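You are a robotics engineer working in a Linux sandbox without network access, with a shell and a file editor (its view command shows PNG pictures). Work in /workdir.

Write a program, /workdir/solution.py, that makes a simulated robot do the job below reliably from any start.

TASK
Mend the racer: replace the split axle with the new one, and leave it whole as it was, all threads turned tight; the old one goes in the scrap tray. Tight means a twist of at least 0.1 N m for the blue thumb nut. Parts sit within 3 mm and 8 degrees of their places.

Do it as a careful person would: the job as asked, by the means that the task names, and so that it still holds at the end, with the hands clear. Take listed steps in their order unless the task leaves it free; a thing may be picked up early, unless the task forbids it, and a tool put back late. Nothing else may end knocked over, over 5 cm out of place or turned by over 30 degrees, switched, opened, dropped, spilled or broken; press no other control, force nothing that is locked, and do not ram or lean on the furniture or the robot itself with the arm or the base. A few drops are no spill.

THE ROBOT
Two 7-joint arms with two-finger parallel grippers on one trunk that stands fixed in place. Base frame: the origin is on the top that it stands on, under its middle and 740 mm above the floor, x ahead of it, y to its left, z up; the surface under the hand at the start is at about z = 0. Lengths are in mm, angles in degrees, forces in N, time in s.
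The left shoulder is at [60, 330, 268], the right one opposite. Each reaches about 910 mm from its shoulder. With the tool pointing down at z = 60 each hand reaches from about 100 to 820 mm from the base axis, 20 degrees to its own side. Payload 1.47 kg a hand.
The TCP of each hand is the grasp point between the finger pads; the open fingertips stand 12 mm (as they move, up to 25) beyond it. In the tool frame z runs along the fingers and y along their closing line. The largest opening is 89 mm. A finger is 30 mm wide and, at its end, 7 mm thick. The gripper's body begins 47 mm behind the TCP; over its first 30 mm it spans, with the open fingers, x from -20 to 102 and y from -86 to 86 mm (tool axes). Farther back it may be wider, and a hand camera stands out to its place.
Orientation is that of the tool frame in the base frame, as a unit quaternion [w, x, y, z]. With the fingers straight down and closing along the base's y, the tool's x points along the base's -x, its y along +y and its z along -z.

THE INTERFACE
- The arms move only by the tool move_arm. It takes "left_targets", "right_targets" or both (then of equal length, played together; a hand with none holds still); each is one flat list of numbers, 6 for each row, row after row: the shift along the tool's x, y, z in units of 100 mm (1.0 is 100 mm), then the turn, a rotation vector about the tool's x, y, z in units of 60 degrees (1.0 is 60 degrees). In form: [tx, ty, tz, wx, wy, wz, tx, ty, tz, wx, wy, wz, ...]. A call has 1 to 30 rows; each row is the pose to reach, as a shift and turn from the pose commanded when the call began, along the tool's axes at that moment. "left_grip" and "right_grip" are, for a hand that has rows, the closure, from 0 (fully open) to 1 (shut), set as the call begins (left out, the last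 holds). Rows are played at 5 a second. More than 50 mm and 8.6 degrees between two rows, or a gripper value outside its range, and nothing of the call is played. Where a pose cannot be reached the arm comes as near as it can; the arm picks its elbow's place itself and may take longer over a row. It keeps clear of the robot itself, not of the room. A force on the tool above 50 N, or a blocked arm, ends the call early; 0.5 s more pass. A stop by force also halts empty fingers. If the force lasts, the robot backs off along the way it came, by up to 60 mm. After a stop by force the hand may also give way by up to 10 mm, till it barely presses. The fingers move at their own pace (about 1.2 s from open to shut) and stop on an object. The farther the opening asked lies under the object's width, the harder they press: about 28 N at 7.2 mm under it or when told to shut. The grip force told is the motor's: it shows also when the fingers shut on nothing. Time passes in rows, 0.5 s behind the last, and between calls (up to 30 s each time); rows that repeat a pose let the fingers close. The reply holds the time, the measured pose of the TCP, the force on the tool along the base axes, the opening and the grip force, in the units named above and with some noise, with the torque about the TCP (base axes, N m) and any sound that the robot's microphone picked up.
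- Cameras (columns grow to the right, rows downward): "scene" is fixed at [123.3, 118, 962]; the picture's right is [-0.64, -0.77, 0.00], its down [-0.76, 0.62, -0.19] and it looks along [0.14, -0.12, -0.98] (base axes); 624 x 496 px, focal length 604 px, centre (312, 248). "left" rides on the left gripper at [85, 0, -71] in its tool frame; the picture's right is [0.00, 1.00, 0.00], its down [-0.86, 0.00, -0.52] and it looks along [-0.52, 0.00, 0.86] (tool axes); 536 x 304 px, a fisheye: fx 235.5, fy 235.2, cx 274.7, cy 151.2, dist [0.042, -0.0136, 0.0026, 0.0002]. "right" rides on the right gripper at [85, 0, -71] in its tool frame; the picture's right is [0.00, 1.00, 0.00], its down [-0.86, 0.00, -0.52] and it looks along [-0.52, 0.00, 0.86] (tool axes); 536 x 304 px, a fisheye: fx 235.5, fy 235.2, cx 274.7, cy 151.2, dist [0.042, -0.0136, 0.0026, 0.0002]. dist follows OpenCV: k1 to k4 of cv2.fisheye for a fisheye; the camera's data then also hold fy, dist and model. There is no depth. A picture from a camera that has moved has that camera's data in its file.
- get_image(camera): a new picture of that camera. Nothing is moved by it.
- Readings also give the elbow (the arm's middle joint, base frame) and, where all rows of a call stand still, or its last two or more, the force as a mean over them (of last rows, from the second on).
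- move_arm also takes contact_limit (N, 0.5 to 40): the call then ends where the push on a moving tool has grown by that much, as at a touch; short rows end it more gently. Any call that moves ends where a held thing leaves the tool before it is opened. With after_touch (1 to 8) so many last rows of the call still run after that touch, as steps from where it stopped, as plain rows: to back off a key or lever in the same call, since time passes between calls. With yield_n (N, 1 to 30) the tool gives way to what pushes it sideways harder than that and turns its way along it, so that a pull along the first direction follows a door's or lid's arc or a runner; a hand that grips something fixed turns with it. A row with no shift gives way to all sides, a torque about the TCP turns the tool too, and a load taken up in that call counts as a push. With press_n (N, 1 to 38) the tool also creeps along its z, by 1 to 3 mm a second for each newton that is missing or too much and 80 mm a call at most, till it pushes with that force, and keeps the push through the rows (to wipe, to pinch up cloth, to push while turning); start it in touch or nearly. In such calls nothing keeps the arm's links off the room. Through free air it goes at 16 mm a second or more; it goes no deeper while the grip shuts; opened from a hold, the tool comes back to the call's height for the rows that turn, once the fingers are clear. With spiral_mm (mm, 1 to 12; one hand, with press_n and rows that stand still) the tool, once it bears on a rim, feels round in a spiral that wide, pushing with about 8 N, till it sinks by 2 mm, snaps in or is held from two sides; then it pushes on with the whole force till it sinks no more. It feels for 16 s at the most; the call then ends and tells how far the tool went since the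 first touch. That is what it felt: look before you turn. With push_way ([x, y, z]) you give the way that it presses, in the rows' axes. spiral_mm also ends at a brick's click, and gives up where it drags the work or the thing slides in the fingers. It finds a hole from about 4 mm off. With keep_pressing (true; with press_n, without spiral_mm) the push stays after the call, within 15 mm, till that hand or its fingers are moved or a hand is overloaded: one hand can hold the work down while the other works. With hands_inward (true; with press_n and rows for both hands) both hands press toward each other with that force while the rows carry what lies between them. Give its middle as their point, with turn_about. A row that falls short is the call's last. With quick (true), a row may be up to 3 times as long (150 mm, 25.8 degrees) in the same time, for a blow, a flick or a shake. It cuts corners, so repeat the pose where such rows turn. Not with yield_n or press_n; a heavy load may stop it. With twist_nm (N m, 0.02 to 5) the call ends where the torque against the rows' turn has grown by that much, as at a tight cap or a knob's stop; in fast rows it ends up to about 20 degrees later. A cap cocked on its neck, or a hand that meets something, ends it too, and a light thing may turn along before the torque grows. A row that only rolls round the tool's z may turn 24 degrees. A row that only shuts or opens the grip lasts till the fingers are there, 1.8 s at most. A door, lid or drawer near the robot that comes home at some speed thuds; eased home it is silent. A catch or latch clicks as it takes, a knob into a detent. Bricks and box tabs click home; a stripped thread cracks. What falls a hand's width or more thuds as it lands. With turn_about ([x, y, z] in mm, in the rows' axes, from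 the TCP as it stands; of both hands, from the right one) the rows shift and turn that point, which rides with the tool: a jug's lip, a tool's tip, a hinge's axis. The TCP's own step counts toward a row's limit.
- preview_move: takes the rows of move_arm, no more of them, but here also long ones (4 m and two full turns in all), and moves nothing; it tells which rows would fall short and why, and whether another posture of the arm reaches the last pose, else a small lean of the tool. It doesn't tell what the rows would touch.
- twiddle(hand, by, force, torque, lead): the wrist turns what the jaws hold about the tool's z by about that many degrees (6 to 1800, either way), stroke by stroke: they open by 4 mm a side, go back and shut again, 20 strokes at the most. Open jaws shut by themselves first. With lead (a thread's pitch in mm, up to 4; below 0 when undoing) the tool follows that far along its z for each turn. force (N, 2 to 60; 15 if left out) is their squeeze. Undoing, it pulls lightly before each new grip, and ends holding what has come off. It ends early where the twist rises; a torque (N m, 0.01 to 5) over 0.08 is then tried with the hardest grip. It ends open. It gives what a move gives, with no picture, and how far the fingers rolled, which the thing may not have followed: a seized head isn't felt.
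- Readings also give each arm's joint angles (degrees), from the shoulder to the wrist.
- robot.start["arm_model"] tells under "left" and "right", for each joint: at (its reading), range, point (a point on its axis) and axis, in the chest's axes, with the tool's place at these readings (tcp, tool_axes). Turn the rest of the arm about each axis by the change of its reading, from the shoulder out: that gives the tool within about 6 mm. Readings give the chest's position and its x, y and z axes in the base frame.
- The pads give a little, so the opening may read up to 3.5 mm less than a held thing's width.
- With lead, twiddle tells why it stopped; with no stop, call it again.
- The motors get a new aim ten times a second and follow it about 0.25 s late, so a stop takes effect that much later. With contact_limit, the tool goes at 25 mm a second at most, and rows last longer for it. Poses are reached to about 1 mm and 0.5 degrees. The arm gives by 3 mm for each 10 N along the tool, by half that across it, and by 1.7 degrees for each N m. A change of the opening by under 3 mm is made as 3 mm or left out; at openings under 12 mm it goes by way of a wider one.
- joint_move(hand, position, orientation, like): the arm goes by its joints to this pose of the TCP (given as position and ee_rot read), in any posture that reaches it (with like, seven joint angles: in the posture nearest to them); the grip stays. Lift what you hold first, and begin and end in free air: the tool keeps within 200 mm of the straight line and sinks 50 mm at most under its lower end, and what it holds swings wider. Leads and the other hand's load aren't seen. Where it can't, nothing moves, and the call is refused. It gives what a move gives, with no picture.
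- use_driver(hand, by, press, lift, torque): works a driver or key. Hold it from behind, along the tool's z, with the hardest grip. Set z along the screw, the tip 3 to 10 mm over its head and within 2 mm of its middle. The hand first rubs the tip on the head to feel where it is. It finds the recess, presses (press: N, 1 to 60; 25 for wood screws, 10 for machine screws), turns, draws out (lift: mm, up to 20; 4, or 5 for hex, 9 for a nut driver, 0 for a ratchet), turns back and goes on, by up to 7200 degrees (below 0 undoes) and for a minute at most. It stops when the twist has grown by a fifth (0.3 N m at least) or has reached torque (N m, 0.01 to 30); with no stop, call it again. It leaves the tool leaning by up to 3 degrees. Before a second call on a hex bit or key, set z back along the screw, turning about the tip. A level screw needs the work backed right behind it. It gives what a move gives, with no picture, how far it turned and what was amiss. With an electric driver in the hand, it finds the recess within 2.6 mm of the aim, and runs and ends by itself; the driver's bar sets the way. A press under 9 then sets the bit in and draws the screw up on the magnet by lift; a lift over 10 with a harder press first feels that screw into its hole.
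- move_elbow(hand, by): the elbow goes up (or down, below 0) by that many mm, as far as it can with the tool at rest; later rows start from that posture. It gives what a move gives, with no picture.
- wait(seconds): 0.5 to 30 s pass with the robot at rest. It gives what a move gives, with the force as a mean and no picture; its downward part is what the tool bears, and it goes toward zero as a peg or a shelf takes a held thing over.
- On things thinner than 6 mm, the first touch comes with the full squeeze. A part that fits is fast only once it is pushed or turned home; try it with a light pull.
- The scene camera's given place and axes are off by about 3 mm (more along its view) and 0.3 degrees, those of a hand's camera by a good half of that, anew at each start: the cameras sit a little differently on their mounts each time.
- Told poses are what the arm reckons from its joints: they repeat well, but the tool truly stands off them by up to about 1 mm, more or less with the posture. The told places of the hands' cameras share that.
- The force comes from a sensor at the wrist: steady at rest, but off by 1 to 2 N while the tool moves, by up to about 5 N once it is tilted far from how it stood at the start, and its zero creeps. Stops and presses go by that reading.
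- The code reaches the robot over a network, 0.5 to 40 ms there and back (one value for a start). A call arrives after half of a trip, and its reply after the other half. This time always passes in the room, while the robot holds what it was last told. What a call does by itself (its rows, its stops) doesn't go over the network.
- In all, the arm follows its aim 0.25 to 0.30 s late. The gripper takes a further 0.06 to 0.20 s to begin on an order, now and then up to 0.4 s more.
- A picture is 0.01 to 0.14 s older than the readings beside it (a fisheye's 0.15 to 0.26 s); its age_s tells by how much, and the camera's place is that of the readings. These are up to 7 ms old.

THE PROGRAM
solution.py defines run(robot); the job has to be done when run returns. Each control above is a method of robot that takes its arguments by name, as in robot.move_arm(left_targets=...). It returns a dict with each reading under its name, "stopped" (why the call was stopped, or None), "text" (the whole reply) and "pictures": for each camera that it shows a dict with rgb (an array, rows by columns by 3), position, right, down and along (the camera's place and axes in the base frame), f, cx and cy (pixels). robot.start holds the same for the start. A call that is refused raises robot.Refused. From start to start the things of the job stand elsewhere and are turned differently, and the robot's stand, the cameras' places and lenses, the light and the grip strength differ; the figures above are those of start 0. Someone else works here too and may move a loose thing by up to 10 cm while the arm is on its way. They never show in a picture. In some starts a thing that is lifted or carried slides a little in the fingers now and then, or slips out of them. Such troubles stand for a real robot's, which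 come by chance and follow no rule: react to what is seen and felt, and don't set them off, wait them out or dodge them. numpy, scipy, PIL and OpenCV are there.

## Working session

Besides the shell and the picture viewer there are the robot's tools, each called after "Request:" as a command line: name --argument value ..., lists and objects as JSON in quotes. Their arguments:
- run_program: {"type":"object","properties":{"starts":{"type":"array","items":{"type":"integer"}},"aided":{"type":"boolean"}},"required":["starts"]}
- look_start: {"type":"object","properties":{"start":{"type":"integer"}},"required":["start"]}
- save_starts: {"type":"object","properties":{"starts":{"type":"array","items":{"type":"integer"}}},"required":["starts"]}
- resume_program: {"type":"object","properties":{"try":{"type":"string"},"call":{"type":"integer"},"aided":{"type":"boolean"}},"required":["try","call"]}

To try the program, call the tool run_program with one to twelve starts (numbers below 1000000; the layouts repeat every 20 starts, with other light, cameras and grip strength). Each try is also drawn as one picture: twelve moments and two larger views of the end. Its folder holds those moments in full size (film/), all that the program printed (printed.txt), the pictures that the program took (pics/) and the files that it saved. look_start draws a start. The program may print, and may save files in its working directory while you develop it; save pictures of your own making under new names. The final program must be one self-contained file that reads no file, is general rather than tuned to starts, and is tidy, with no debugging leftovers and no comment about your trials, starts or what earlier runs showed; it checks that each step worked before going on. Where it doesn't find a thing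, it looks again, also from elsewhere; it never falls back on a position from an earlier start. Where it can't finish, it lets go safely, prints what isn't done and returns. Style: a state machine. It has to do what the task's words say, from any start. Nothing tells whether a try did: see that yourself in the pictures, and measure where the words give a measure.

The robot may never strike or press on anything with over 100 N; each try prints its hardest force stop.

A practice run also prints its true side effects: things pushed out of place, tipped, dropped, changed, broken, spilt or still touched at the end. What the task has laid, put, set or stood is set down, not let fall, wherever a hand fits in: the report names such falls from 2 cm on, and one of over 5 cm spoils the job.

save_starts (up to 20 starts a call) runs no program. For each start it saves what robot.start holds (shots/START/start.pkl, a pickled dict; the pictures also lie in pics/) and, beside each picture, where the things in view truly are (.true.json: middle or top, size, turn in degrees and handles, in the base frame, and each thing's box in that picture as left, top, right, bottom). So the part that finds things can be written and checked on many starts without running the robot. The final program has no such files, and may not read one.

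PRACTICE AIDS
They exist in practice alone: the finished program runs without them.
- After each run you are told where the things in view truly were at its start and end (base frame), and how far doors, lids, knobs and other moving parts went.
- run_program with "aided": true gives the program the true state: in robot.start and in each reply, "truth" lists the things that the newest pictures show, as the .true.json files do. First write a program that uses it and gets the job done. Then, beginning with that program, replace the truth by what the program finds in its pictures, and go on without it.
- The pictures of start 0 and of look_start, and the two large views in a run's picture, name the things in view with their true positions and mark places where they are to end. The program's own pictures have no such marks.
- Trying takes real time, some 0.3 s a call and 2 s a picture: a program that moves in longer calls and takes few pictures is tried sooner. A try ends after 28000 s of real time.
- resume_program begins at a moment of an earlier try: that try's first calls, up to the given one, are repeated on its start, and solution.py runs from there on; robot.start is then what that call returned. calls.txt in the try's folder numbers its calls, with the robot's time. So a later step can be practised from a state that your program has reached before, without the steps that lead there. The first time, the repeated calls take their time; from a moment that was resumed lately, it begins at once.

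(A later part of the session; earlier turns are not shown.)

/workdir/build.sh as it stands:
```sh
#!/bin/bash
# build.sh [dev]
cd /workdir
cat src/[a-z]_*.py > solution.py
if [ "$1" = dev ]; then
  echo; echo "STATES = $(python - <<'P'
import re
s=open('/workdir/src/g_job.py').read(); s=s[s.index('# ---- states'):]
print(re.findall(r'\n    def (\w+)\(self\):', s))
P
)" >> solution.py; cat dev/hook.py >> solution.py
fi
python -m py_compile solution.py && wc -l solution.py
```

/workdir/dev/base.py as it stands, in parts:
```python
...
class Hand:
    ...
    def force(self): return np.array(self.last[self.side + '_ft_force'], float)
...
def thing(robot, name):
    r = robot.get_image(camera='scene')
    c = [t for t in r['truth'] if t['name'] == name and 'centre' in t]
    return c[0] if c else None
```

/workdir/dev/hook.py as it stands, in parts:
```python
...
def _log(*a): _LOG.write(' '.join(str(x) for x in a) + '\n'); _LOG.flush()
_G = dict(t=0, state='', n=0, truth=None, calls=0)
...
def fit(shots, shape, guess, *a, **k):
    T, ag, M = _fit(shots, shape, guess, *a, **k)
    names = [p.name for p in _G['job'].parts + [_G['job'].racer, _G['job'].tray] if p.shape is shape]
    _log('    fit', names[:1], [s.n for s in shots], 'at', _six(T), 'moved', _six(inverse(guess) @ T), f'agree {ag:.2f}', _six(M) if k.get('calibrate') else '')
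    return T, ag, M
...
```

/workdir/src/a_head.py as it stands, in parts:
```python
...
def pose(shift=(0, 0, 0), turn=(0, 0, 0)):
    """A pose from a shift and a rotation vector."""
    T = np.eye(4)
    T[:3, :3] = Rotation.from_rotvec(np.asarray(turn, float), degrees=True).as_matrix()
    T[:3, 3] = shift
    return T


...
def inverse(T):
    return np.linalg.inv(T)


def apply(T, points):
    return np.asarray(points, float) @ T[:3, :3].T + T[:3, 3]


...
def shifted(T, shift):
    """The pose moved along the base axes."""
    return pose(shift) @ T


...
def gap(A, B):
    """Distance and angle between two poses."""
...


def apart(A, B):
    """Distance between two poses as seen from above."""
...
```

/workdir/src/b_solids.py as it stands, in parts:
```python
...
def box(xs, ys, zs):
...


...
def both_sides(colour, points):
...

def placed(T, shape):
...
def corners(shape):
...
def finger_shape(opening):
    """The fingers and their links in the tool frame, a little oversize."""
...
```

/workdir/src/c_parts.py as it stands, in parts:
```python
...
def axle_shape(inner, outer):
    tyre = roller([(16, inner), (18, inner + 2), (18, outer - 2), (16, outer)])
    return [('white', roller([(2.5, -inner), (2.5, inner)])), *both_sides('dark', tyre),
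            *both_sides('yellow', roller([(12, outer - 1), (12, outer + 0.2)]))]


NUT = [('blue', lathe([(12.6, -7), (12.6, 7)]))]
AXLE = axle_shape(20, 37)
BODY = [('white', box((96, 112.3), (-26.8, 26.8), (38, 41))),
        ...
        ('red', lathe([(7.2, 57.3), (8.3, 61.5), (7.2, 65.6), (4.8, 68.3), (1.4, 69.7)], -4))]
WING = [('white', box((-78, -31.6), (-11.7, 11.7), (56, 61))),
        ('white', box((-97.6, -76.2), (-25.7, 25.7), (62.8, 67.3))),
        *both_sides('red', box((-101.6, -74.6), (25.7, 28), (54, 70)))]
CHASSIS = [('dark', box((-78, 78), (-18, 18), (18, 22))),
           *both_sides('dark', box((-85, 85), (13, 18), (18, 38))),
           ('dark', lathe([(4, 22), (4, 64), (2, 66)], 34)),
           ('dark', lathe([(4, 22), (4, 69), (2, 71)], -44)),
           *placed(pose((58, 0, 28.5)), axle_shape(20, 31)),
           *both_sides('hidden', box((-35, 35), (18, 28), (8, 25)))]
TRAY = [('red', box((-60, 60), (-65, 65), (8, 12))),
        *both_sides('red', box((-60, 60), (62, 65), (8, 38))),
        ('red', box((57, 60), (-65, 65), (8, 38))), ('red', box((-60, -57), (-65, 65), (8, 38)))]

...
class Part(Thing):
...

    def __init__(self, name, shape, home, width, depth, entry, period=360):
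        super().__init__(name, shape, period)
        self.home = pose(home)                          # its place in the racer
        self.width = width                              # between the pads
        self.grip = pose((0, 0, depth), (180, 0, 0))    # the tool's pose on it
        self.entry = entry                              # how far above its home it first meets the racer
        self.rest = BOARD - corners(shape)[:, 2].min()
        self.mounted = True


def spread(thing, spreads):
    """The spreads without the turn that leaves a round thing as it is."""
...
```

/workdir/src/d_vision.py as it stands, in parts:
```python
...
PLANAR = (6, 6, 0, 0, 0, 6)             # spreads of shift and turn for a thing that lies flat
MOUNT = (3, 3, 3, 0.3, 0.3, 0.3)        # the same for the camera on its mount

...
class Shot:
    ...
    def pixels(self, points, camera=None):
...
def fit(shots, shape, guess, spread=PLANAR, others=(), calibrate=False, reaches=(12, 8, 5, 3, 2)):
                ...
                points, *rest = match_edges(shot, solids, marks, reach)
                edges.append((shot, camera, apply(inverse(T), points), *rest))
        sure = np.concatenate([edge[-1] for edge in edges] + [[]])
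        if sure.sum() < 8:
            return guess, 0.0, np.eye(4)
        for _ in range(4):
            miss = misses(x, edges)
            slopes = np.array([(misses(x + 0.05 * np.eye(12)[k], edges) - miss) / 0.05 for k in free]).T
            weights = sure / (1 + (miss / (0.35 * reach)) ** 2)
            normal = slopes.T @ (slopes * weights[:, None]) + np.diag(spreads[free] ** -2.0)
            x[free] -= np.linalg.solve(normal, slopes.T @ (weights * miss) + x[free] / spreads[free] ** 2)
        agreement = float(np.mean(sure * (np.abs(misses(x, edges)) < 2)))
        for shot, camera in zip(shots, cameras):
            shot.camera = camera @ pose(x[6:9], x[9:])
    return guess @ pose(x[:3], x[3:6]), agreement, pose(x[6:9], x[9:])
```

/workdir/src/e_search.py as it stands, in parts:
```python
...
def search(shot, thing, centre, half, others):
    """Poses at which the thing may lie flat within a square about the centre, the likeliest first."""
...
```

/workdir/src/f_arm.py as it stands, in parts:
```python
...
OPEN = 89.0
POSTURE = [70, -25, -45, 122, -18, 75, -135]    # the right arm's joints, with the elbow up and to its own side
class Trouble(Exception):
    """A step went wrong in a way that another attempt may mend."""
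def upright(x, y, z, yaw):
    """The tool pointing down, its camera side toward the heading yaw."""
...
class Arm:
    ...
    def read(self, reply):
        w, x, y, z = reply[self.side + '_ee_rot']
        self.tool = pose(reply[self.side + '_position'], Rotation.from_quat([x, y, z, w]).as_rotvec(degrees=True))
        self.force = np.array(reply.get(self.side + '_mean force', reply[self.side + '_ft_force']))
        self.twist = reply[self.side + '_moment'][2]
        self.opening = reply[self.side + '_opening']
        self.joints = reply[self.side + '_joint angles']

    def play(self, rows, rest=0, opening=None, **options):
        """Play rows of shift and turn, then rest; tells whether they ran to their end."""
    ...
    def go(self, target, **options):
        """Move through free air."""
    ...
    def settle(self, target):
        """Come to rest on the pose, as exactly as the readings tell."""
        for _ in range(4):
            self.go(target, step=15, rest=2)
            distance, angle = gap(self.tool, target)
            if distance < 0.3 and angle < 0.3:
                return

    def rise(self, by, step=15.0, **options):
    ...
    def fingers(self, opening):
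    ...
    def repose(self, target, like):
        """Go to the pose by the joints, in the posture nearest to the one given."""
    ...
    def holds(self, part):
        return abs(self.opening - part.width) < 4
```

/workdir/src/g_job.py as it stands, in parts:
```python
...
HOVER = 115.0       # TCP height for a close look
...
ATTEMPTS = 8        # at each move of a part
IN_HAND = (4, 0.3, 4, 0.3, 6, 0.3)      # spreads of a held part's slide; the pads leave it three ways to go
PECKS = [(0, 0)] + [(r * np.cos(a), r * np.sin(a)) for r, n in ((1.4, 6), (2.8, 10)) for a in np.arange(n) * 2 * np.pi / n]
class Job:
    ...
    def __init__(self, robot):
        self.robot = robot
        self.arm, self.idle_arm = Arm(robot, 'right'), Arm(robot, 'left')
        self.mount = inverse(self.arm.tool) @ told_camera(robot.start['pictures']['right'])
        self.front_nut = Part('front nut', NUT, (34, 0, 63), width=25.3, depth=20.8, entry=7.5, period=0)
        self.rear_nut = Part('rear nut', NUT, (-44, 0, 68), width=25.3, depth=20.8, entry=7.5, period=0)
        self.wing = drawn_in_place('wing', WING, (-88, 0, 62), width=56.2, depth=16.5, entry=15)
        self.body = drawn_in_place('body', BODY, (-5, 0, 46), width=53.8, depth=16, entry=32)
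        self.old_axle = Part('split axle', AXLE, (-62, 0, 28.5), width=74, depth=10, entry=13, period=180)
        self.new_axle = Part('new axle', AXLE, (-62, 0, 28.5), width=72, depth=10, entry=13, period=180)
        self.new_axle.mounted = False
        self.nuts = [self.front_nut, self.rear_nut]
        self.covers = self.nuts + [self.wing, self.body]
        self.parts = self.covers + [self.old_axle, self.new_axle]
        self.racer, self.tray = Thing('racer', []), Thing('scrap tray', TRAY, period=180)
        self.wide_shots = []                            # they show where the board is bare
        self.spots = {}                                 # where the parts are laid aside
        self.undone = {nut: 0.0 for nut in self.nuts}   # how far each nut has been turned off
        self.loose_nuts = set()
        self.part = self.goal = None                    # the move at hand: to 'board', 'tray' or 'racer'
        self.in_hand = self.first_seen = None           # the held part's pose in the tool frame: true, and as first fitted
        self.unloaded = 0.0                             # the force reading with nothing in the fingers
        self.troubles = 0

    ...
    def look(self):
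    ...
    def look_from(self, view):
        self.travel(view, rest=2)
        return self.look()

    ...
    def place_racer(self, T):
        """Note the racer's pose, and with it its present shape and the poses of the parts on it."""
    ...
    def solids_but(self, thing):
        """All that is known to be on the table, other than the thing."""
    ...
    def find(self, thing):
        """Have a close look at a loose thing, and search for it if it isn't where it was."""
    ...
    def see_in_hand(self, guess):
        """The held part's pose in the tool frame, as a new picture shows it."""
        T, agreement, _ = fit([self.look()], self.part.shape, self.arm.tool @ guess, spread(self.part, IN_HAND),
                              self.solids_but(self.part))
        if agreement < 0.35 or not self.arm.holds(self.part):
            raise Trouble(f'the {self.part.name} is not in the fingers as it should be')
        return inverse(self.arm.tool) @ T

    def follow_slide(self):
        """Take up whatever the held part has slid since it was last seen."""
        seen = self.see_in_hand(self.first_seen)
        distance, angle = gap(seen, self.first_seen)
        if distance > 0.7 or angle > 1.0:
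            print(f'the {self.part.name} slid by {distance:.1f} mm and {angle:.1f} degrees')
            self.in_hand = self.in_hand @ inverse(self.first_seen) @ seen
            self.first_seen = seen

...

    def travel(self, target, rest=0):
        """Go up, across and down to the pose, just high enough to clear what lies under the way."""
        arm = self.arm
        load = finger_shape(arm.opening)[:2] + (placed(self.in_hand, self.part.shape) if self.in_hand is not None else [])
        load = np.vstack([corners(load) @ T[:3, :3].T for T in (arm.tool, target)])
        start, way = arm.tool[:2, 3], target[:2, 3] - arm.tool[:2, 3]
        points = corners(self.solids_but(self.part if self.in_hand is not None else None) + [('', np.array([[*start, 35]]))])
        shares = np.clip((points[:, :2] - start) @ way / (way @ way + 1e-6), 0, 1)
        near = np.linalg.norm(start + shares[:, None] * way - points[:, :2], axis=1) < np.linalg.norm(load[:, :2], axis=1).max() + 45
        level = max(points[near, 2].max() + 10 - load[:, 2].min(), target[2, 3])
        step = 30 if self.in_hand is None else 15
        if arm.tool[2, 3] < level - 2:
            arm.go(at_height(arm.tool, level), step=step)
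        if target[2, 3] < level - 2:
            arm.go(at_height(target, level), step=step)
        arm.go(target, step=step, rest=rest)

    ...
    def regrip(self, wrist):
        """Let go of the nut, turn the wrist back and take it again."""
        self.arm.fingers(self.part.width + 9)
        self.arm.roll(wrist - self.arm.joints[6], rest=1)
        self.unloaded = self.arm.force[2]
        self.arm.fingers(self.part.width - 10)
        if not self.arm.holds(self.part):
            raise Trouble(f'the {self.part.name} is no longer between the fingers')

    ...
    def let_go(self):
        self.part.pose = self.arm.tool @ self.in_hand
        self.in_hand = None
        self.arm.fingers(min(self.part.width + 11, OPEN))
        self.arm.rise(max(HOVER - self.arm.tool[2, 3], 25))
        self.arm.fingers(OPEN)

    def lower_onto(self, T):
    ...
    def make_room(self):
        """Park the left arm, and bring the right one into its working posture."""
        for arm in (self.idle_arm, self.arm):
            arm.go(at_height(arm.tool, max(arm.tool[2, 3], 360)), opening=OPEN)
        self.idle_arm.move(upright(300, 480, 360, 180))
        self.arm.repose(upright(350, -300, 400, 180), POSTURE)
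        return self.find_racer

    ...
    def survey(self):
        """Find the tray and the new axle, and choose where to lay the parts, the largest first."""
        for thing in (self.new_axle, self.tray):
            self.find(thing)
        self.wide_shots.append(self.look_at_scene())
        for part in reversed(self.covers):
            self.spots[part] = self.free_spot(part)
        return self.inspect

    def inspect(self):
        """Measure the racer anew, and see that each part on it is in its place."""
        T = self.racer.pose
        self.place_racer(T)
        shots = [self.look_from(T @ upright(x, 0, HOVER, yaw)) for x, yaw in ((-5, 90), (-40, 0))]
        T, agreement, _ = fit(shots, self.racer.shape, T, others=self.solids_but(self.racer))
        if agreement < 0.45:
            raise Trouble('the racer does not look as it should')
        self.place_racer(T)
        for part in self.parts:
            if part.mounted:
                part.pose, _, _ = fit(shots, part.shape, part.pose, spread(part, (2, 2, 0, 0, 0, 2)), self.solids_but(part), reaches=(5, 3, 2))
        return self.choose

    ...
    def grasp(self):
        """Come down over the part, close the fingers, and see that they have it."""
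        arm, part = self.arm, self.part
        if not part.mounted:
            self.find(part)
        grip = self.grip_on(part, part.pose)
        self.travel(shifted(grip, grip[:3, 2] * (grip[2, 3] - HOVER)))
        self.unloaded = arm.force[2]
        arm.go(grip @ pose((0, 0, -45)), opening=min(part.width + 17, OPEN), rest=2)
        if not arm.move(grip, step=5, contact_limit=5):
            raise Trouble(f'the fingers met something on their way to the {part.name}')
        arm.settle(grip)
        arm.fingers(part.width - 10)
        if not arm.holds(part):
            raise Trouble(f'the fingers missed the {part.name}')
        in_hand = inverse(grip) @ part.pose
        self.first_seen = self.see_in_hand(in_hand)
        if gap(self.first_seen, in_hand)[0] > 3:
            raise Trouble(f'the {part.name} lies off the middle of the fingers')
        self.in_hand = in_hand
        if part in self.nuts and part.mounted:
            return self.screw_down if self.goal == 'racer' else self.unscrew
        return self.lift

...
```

```bash
cd /workdir; python - <<'E'
def sub(f, pairs):
    s=open(f).read()
    for a,b in pairs:
        assert s.count(a)==1, (f, s.count(a), a)
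        s=s.replace(a,b)
    open(f,'w').write(s)
open('dev/sub.py','w').write('''def sub(f, pairs):
    s=open(f).read()
    for a,b in pairs:
        assert s.count(a)==1, (f, s.count(a), a)
        s=s.replace(a,b)
    open(f,'w').write(s)
''')
sub('src/c_parts.py', [
("[(16, inner), (18, inner + 2), (18, outer - 2), (16, outer)]","[(15.4, inner), (17.8, inner + 2), (17.8, outer - 2), (15.4, outer)]"),
("[(2.5, -inner), (2.5, inner)]","[(1.8, -inner), (1.8, inner)]"),
("axle_shape(20, 37)","axle_shape(20.2, 37.7)"),
("""box((-78, -31.6), (-11.7, 11.7), (56, 61))),
        ('white', box((-97.6, -76.2), (-25.7, 25.7), (62.8, 67.3))),
        *both_sides('red', box((-101.6, -74.6), (25.7, 28), (54, 70)))]""","""box((-78, -31.8), (-11.8, 11.8), (56, 61))),
        ('white', box((-79, -71), (-11.8, 11.8), (56, 64))),
        ('white', box((-100.3, -76.5), (-25.3, 25.3), (61, 63.3))),
        *both_sides('red', box((-101.2, -74.8), (25.3, 28), (54.2, 70)))]"""),
("""box((-78, 78), (-18, 18), (18, 22))),
           *both_sides('dark', box((-85, 85), (13, 18), (18, 38))),""","""box((-85, 85), (-18, 18), (18, 24))),
           *both_sides('dark', box((-84.5, 84.5), (12.7, 18), (18, 37))),"""),
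("pose((58, 0, 28.5)), axle_shape(20, 31)","pose((58.4, 0, 28.5)), axle_shape(19.8, 31.8)"),
("""TRAY = [('red', box((-60, 60), (-65, 65), (8, 12))),
        *both_sides('red', box((-60, 60), (62, 65), (8, 38))),
        ('red', box((57, 60), (-65, 65), (8, 38))), ('red', box((-60, -57), (-65, 65), (8, 38)))]""","""TRAY = [('red', box((-59, 59), (-64, 64), (8, 12))),
        *both_sides('red', box((-59, 59), (61, 64), (8, 38))),
        ('red', box((56, 59), (-64, 64), (8, 38))), ('red', box((-59, -56), (-64, 64), (8, 38)))]"""),
("home, width, depth, entry, period=360):","home, width, depth, entry, period=360, squeeze=10):"),
("""        self.grip =""","""        self.shut = width - squeeze                     # the opening asked for to hold it
        self.grip ="""),
])
sub('src/d_vision.py', [
("MOUNT = (3, 3, 3, 0.3, 0.3, 0.3) ","MOUNT = (3, 3, 3, 0.4, 0.4, 0.4) "),
("weights = sure / (1 + (miss / (0.35 * reach)) ** 2)","weights = sure / 3 / (1 + (miss / (0.35 * reach)) ** 2)"),
])
sub('src/f_arm.py', [
('''        """Come to rest on the pose, as exactly as the readings tell."""
        for _ in range(4):
            self.go(target, step=15, rest=2)
            distance, angle = gap(self.tool, target)
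            if distance < 0.3 and angle < 0.3:
                return
''','''        """Come to rest on the pose; the joints stick a little, so what is left is made up in part steps."""
        if gap(self.tool, target)[0] > 1:
            self.go(target, step=15, rest=2)
        for _ in range(4):
            if apart(self.tool, target) < 0.4:
                return
            self.play([(*0.6 * (inverse(self.tool) @ target)[:2, 3], 0, 0, 0, 0)], rest=2)
'''),
("        self.joints = reply","        self.grip_force = reply[self.side + '_finger_force']\n        self.joints = reply"),
("return abs(self.opening - part.width) < 4","return self.grip_force > 4 and -5.5 < self.opening - part.width < 3"),
])
sub('src/g_job.py', [
("IN_HAND = (4, 0.3, 4, 0.3, 6, 0.3) ","IN_HAND = (1, 0.3, 3, 0.3, 4, 0.3) "),
("width=74, depth=10, entry=13, period=180)","width=75.4, depth=10, entry=13, period=180)"),
("width=72, depth=10, entry=13, period=180)","width=75.4, depth=10, entry=13, period=180, squeeze=6.5)"),
("        self.travel(view, rest=2)\n","        self.travel(view, rest=2, opening=OPEN)\n"),
('''        T, agreement, _ = fit([self.look()], self.part.shape, self.arm.tool @ guess, spread(self.part, IN_HAND),
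                              self.solids_but(self.part))
        if agreement < 0.35 or not self.arm.holds(self.part):
            raise Trouble(f'the {self.part.name} is not in the fingers as it should be')
        return inverse(self.arm.tool) @ T
''','''        part, shot, guess = self.part, self.look(), self.arm.tool @ guess
        squashed = placed(np.diag([1, min(self.arm.opening / part.width, 1), 1, 1]), part.shape)
        T, agreement, _ = fit([shot], squashed, guess, spread(part, IN_HAND), self.solids_but(part))
        if agreement < 0.35 or not self.arm.holds(part):
            raise Trouble(f'the {part.name} is not in the fingers as it should be')
        before, after = (shot.pixels(apply(pose, corners(part.shape))) for pose in (guess, T))
        return inverse(self.arm.tool) @ T, np.linalg.norm(after - before, axis=1).mean()
'''),
('''"""The held part's pose in the tool frame, as a new picture shows it."""''','''"""The held part's pose in the tool frame as a new picture shows it, and how many pixels that is off the guess."""'''),
('''        seen = self.see_in_hand(self.first_seen)
        distance, angle = gap(seen, self.first_seen)
        if distance > 0.7 or angle > 1.0:
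''','''        seen, pixels = self.see_in_hand(self.first_seen)
        if pixels > 1.3:
            distance, angle = gap(seen, self.first_seen)
'''),
('''        self.first_seen = self.see_in_hand(in_hand)
        if gap(self.first_seen, in_hand)[0] > 3:
''','''        self.first_seen, pixels = self.see_in_hand(in_hand)
        if pixels > 6:
'''),
("def travel(self, target, rest=0):","def travel(self, target, **options):"),
("load = finger_shape(arm.opening)[:2] + (","load = [('', box((-16, 16), (-50, 50), (25,)))] + ("),
("arm.go(target, step=step, rest=rest)","arm.go(target, step=step, **options)"),
("        self.arm.fingers(self.part.width - 10)\n","        self.arm.fingers(self.part.shut)\n"),
("        arm.fingers(part.width - 10)\n","        arm.fingers(part.shut)\n"),
("""        self.arm.rise(max(HOVER - self.arm.tool[2, 3], 25))
        self.arm.fingers(OPEN)
""","""        self.arm.rise(max(HOVER - self.arm.tool[2, 3], 25))
"""),
("""        self.travel(shifted(grip, grip[:3, 2] * (grip[2, 3] - HOVER)))
        self.unloaded = arm.force[2]
        arm.go(grip @ pose((0, 0, -45)), opening=min(part.width + 17, OPEN), rest=2)
""","""        arm.fingers(min(part.width + 17, OPEN))
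        self.travel(grip @ pose((0, 0, -30)), rest=2)
        self.unloaded = arm.force[2]
"""),
("""        for thing in (self.new_axle, self.tray):
            self.find(thing)
""","""        for thing in (self.tray, self.new_axle):
            found = search(self.wide_shots[-1], thing, self.racer.pose[:3, 3], 350, self.solids_but(thing))
            if found and found[0][0] > 1.4:
                thing.pose = found[0][1]
            else:
                self.find(thing)
"""),
("""        T = self.racer.pose
        self.place_racer(T)
        shots""","""        T = self.racer.pose
        self.place_racer(T)
        if self.arm.joints[0] < 10:
            self.arm.rise(130, step=30)
            self.arm.repose(T @ upright(-5, 0, 250, 90), POSTURE)
        shots"""),
("self.arm.repose(upright(350, -300, 400, 180), POSTURE)","self.arm.repose(upright(350, -330, 380, 180), POSTURE)"),
])
sub('dev/hook.py', [("names = [p.name for p in _G['job'].parts + [_G['job'].racer, _G['job'].tray] if p.shape is shape]","names = ['axle' if 'axle' in p.name else 'nut' if 'nut' in p.name else p.name for p in _G['job'].parts + [_G['job'].racer, _G['job'].tray] if p.shape is shape] or ['held']"),
("_log('    fit', names[:1],","_log('    fit', names[0],")])
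E
./build.sh dev
```

```text
1041 solution.py
```

Request:
run_program --starts '[0,1,2,4]' --aided true

```text
start 0: the program ran to its end; ended at 792 s after 445 calls; force stops 0; side effects: none; picture: runs/013_start0/film.png
truly, at the start (base frame, mm): narrow axle middle [280.0, 28.0, 29.0], turned -90.0 degrees; new axle middle [324.0, -290.0, 26.0], turned -57.0 degrees; green racer body middle [280.0, -16.0, 54.0], turned -90.0 degrees; white racer wing middle [280.0, -96.0, 62.0], turned -90.0 degrees; blue thumb nut middle [280.0, 4.0, 63.0], turned -90.0 degrees; blue thumb nut middle [280.0, -74.0, 68.0], turned -90.0 degrees; split axle middle [280.0, -92.0, 29.0], turned -90.0 degrees; scrap tray top [345.0, 205.0, 12.0], turned -90.0 degrees; racer leaflet middle [601.0, -99.0, 133.0], turned -95.0 degrees; scrap tray middle [345.0, 205.0, 23.0], turned -90.0 degrees; racer repair kit board middle [325.0, -30.0, 14.0], turned -90.0 degrees; racer chassis middle [280.0, -30.0, 44.0], turned -90.0 degrees; red t-shirt middle [433.0, 451.0, 32.0], its own corners (two of the hem, then the upper outer ends) [[354.0, 447.0, 1.0], [426.0, 456.0, 1.0], [482.0, 353.0, 1.0], [378.0, 528.0, 1.0]], the middle of its top edge [516.0, 430.0, 5.0], 20% lying open
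truly, at the end (base frame, mm): narrow axle middle [280.0, 28.0, 29.0], turned -91.0 degrees; new axle middle [279.0, -93.0, 29.0], turned 90.0 degrees; green racer body middle [281.0, -17.0, 54.0], turned -91.0 degrees; white racer wing middle [286.0, -157.0, 14.0], turned 100.0 degrees; blue thumb nut middle [280.0, 4.0, 63.0], turned 165.0 degrees; blue thumb nut middle [280.0, -74.0, 68.0], turned 42.0 degrees; split axle middle [346.0, 206.0, 30.0], turned -90.0 degrees; scrap tray top [345.0, 205.0, 12.0], turned -90.0 degrees; racer chassis middle [280.0, -30.0, 44.0], turned -91.0 degrees; racer repair kit board middle [325.0, -30.0, 14.0], turned -90.0 degrees; red t-shirt middle [433.0, 451.0, 32.0], its own corners (two of the hem, then the upper outer ends) [[354.0, 447.0, 1.0], [426.0, 456.0, 1.0], [482.0, 353.0, 1.0], [378.0, 528.0, 1.0]], the middle of its top edge [516.0, 430.0, 5.0], 20% lying open; racer leaflet middle [601.0, -99.0, 133.0], turned -95.0 degrees; scrap tray middle [345.0, 205.0, 23.0], turned -90.0 degrees; blue plug middle [187.0, 662.0, 6.0], turned -90.0 degrees; blue plug middle [187.0, 708.0, 6.0], turned -90.0 degrees
792.2 The racer has its new axle and is whole again, its nuts are tight, and the split axle is in the scrap tray.

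start 1: the program ran to its end; ended at 691 s after 465 calls; force stops 0; side effects: rc chassis was pushed out of place; picture: runs/013_start1/film.png
truly, at the start (base frame, mm): narrow axle middle [230.0, -22.0, 29.0], turned -90.0 degrees; new axle middle [243.0, -323.0, 26.0], turned -139.0 degrees; green racer body middle [230.0, -66.0, 54.0], turned -90.0 degrees; white racer wing middle [230.0, -146.0, 62.0], turned -90.0 degrees; blue thumb nut middle [230.0, -46.0, 63.0], turned -90.0 degrees; blue thumb nut middle [230.0, -124.0, 68.0], turned -90.0 degrees; split axle middle [230.0, -142.0, 29.0], turned -90.0 degrees; scrap tray top [295.0, 155.0, 12.0], turned -90.0 degrees; scrap tray middle [295.0, 155.0, 23.0], turned -90.0 degrees; racer leaflet middle [548.0, -94.0, 133.0], turned -93.0 degrees; red t-shirt middle [383.0, 401.0, 32.0], its own corners (two of the hem, then the upper outer ends) [[304.0, 397.0, 1.0], [376.0, 406.0, 1.0], [432.0, 303.0, 1.0], [328.0, 478.0, 1.0]], the middle of its top edge [466.0, 380.0, 5.0], 20% lying open; racer repair kit board middle [275.0, -80.0, 14.0], turned -90.0 degrees; racer chassis middle [230.0, -80.0, 44.0], turned -90.0 degrees
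truly, at the end (base frame, mm): narrow axle middle [287.0, -129.0, 26.0], turned -100.0 degrees; new axle middle [267.0, -247.0, 30.0], turned -103.0 degrees; green racer body middle [280.0, -172.0, 47.0], turned -100.0 degrees; white racer wing middle [267.0, -251.0, 58.0], turned -99.0 degrees; blue thumb nut middle [199.0, 74.0, 15.0], turned -24.0 degrees; blue thumb nut middle [271.0, -227.0, 70.0], turned -45.0 degrees; split axle middle [295.0, 156.0, 30.0], turned -90.0 degrees; scrap tray top [296.0, 156.0, 12.0], turned -90.0 degrees; racer chassis middle [278.0, -185.0, 38.0], turned -100.0 degrees; racer repair kit board middle [276.0, -79.0, 14.0], turned -90.0 degrees; racer leaflet middle [548.0, -94.0, 133.0], turned -93.0 degrees; red t-shirt middle [383.0, 401.0, 32.0], its own corners (two of the hem, then the upper outer ends) [[304.0, 397.0, 1.0], [376.0, 406.0, 1.0], [432.0, 303.0, 1.0], [328.0, 478.0, 1.0]], the middle of its top edge [466.0, 380.0, 5.0], 20% lying open; scrap tray middle [296.0, 156.0, 23.0], turned -90.0 degrees
658.1 seat: the rear nut does not go into its place
664.3 recover: the arm fell short
666.8 recover: the arm fell short
671.9 recover: the arm fell short
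674.4 recover: the arm fell short
679.2 recover: the arm fell short
681.7 recover: the arm fell short
686.6 recover: the arm fell short
686.6 Not done. Off the racer: front nut, rear nut - not tight: front nut, rear nut - the split axle is out

start 2: the program ran to its end; ended at 787 s after 440 calls; force stops 0; side effects: none; picture: runs/013_start2/film.png
truly, at the start (base frame, mm): narrow axle middle [230.0, -122.0, 29.0], turned -90.0 degrees; new axle middle [299.0, -420.0, 26.0], turned 49.0 degrees; green racer body middle [230.0, -167.0, 54.0], turned -90.0 degrees; white racer wing middle [230.0, -247.0, 62.0], turned -90.0 degrees; blue thumb nut middle [230.0, -146.0, 63.0], turned -90.0 degrees; blue thumb nut middle [230.0, -224.0, 68.0], turned -90.0 degrees; split axle middle [230.0, -242.0, 29.0], turned -90.0 degrees; scrap tray top [295.0, 55.0, 12.0], turned -90.0 degrees; racer leaflet middle [555.0, -198.0, 133.0], turned -87.0 degrees; scrap tray middle [295.0, 55.0, 23.0], turned -90.0 degrees; racer chassis middle [230.0, -180.0, 44.0], turned -90.0 degrees; racer repair kit board middle [275.0, -180.0, 14.0], turned -90.0 degrees
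truly, at the end (base frame, mm): narrow axle middle [231.0, -122.0, 29.0], turned -91.0 degrees; new axle middle [230.0, -242.0, 29.0], turned 89.0 degrees; green racer body middle [230.0, -166.0, 54.0], turned -90.0 degrees; white racer wing middle [230.0, -247.0, 62.0], turned -90.0 degrees; blue thumb nut middle [230.0, -146.0, 63.0], turned -45.0 degrees; blue thumb nut middle [229.0, -224.0, 68.0], turned 135.0 degrees; split axle middle [295.0, 55.0, 30.0], turned -90.0 degrees; scrap tray top [295.0, 55.0, 12.0], turned -90.0 degrees; racer chassis middle [230.0, -180.0, 44.0], turned -91.0 degrees; racer repair kit board middle [275.0, -180.0, 14.0], turned -90.0 degrees; racer leaflet middle [555.0, -198.0, 133.0], turned -87.0 degrees; scrap tray middle [295.0, 55.0, 23.0], turned -90.0 degrees; red t-shirt middle [383.0, 301.0, 32.0], its own corners (two of the hem, then the upper outer ends) [[304.0, 296.0, 1.0], [376.0, 306.0, 1.0], [432.0, 203.0, 1.0], [328.0, 378.0, 1.0]], the middle of its top edge [466.0, 279.0, 5.0], 20% lying open
265.8 the rear nut slid by 1.3 mm and 0.1 degrees
296.1 the wing slid by 1.4 mm and 2.7 degrees
786.9 The racer has its new axle and is whole again, its nuts are tight, and the split axle is in the scrap tray.

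start 4: the program ran to its end; ended at 699 s after 464 calls; force stops 0; side effects: rc chassis was pushed out of place; picture: runs/013_start4/film.png
truly, at the start (base frame, mm): narrow axle middle [230.0, -22.0, 29.0], turned -90.0 degrees; new axle middle [267.0, -354.0, 26.0], turned 171.0 degrees; green racer body middle [230.0, -66.0, 54.0], turned -90.0 degrees; white racer wing middle [230.0, -146.0, 62.0], turned -90.0 degrees; blue thumb nut middle [230.0, -46.0, 63.0], turned -90.0 degrees; blue thumb nut middle [230.0, -124.0, 68.0], turned -90.0 degrees; split axle middle [230.0, -142.0, 29.0], turned -90.0 degrees; scrap tray top [295.0, 155.0, 12.0], turned -90.0 degrees; scrap tray middle [295.0, 155.0, 23.0], turned -90.0 degrees; racer leaflet middle [540.0, -62.0, 133.0], turned -84.0 degrees; racer chassis middle [230.0, -80.0, 44.0], turned -90.0 degrees; racer repair kit board middle [275.0, -80.0, 14.0], turned -90.0 degrees; red t-shirt middle [383.0, 401.0, 32.0], its own corners (two of the hem, then the upper outer ends) [[304.0, 397.0, 1.0], [376.0, 406.0, 1.0], [432.0, 303.0, 1.0], [328.0, 478.0, 1.0]], the middle of its top edge [466.0, 380.0, 5.0], 20% lying open
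truly, at the end (base frame, mm): narrow axle middle [293.0, -129.0, 26.0], turned -104.0 degrees; new axle middle [266.0, -245.0, 29.0], turned -105.0 degrees; green racer body middle [284.0, -172.0, 47.0], turned -104.0 degrees; white racer wing middle [264.0, -249.0, 58.0], turned -105.0 degrees; blue thumb nut middle [204.0, 73.0, 15.0], turned -8.0 degrees; blue thumb nut middle [270.0, -226.0, 70.0], turned -61.0 degrees; split axle middle [296.0, 156.0, 30.0], turned -90.0 degrees; scrap tray top [296.0, 156.0, 12.0], turned -90.0 degrees; racer chassis middle [281.0, -185.0, 38.0], turned -104.0 degrees; racer repair kit board middle [276.0, -79.0, 14.0], turned -90.0 degrees; red t-shirt middle [383.0, 401.0, 32.0], its own corners (two of the hem, then the upper outer ends) [[304.0, 397.0, 1.0], [376.0, 406.0, 1.0], [432.0, 303.0, 1.0], [328.0, 478.0, 1.0]], the middle of its top edge [466.0, 380.0, 5.0], 20% lying open; racer leaflet middle [540.0, -62.0, 133.0], turned -84.0 degrees; blue plug middle [137.0, 612.0, 6.0], turned -90.0 degrees; scrap tray middle [296.0, 156.0, 23.0], turned -90.0 degrees
330.4 lift: the arm was stopped on its way
358.6 lay_down: the arm was stopped on its way
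666.1 seat: the rear nut does not go into its place
672.4 recover: the arm fell short
674.9 recover: the arm fell short
679.9 recover: the arm fell short
682.4 recover: the arm fell short
687.3 recover: the arm fell short
689.9 recover: the arm fell short
694.8 recover: the arm fell short
694.8 Not done. Off the racer: front nut, rear nut - not tight: front nut, rear nut - the split axle is out
```

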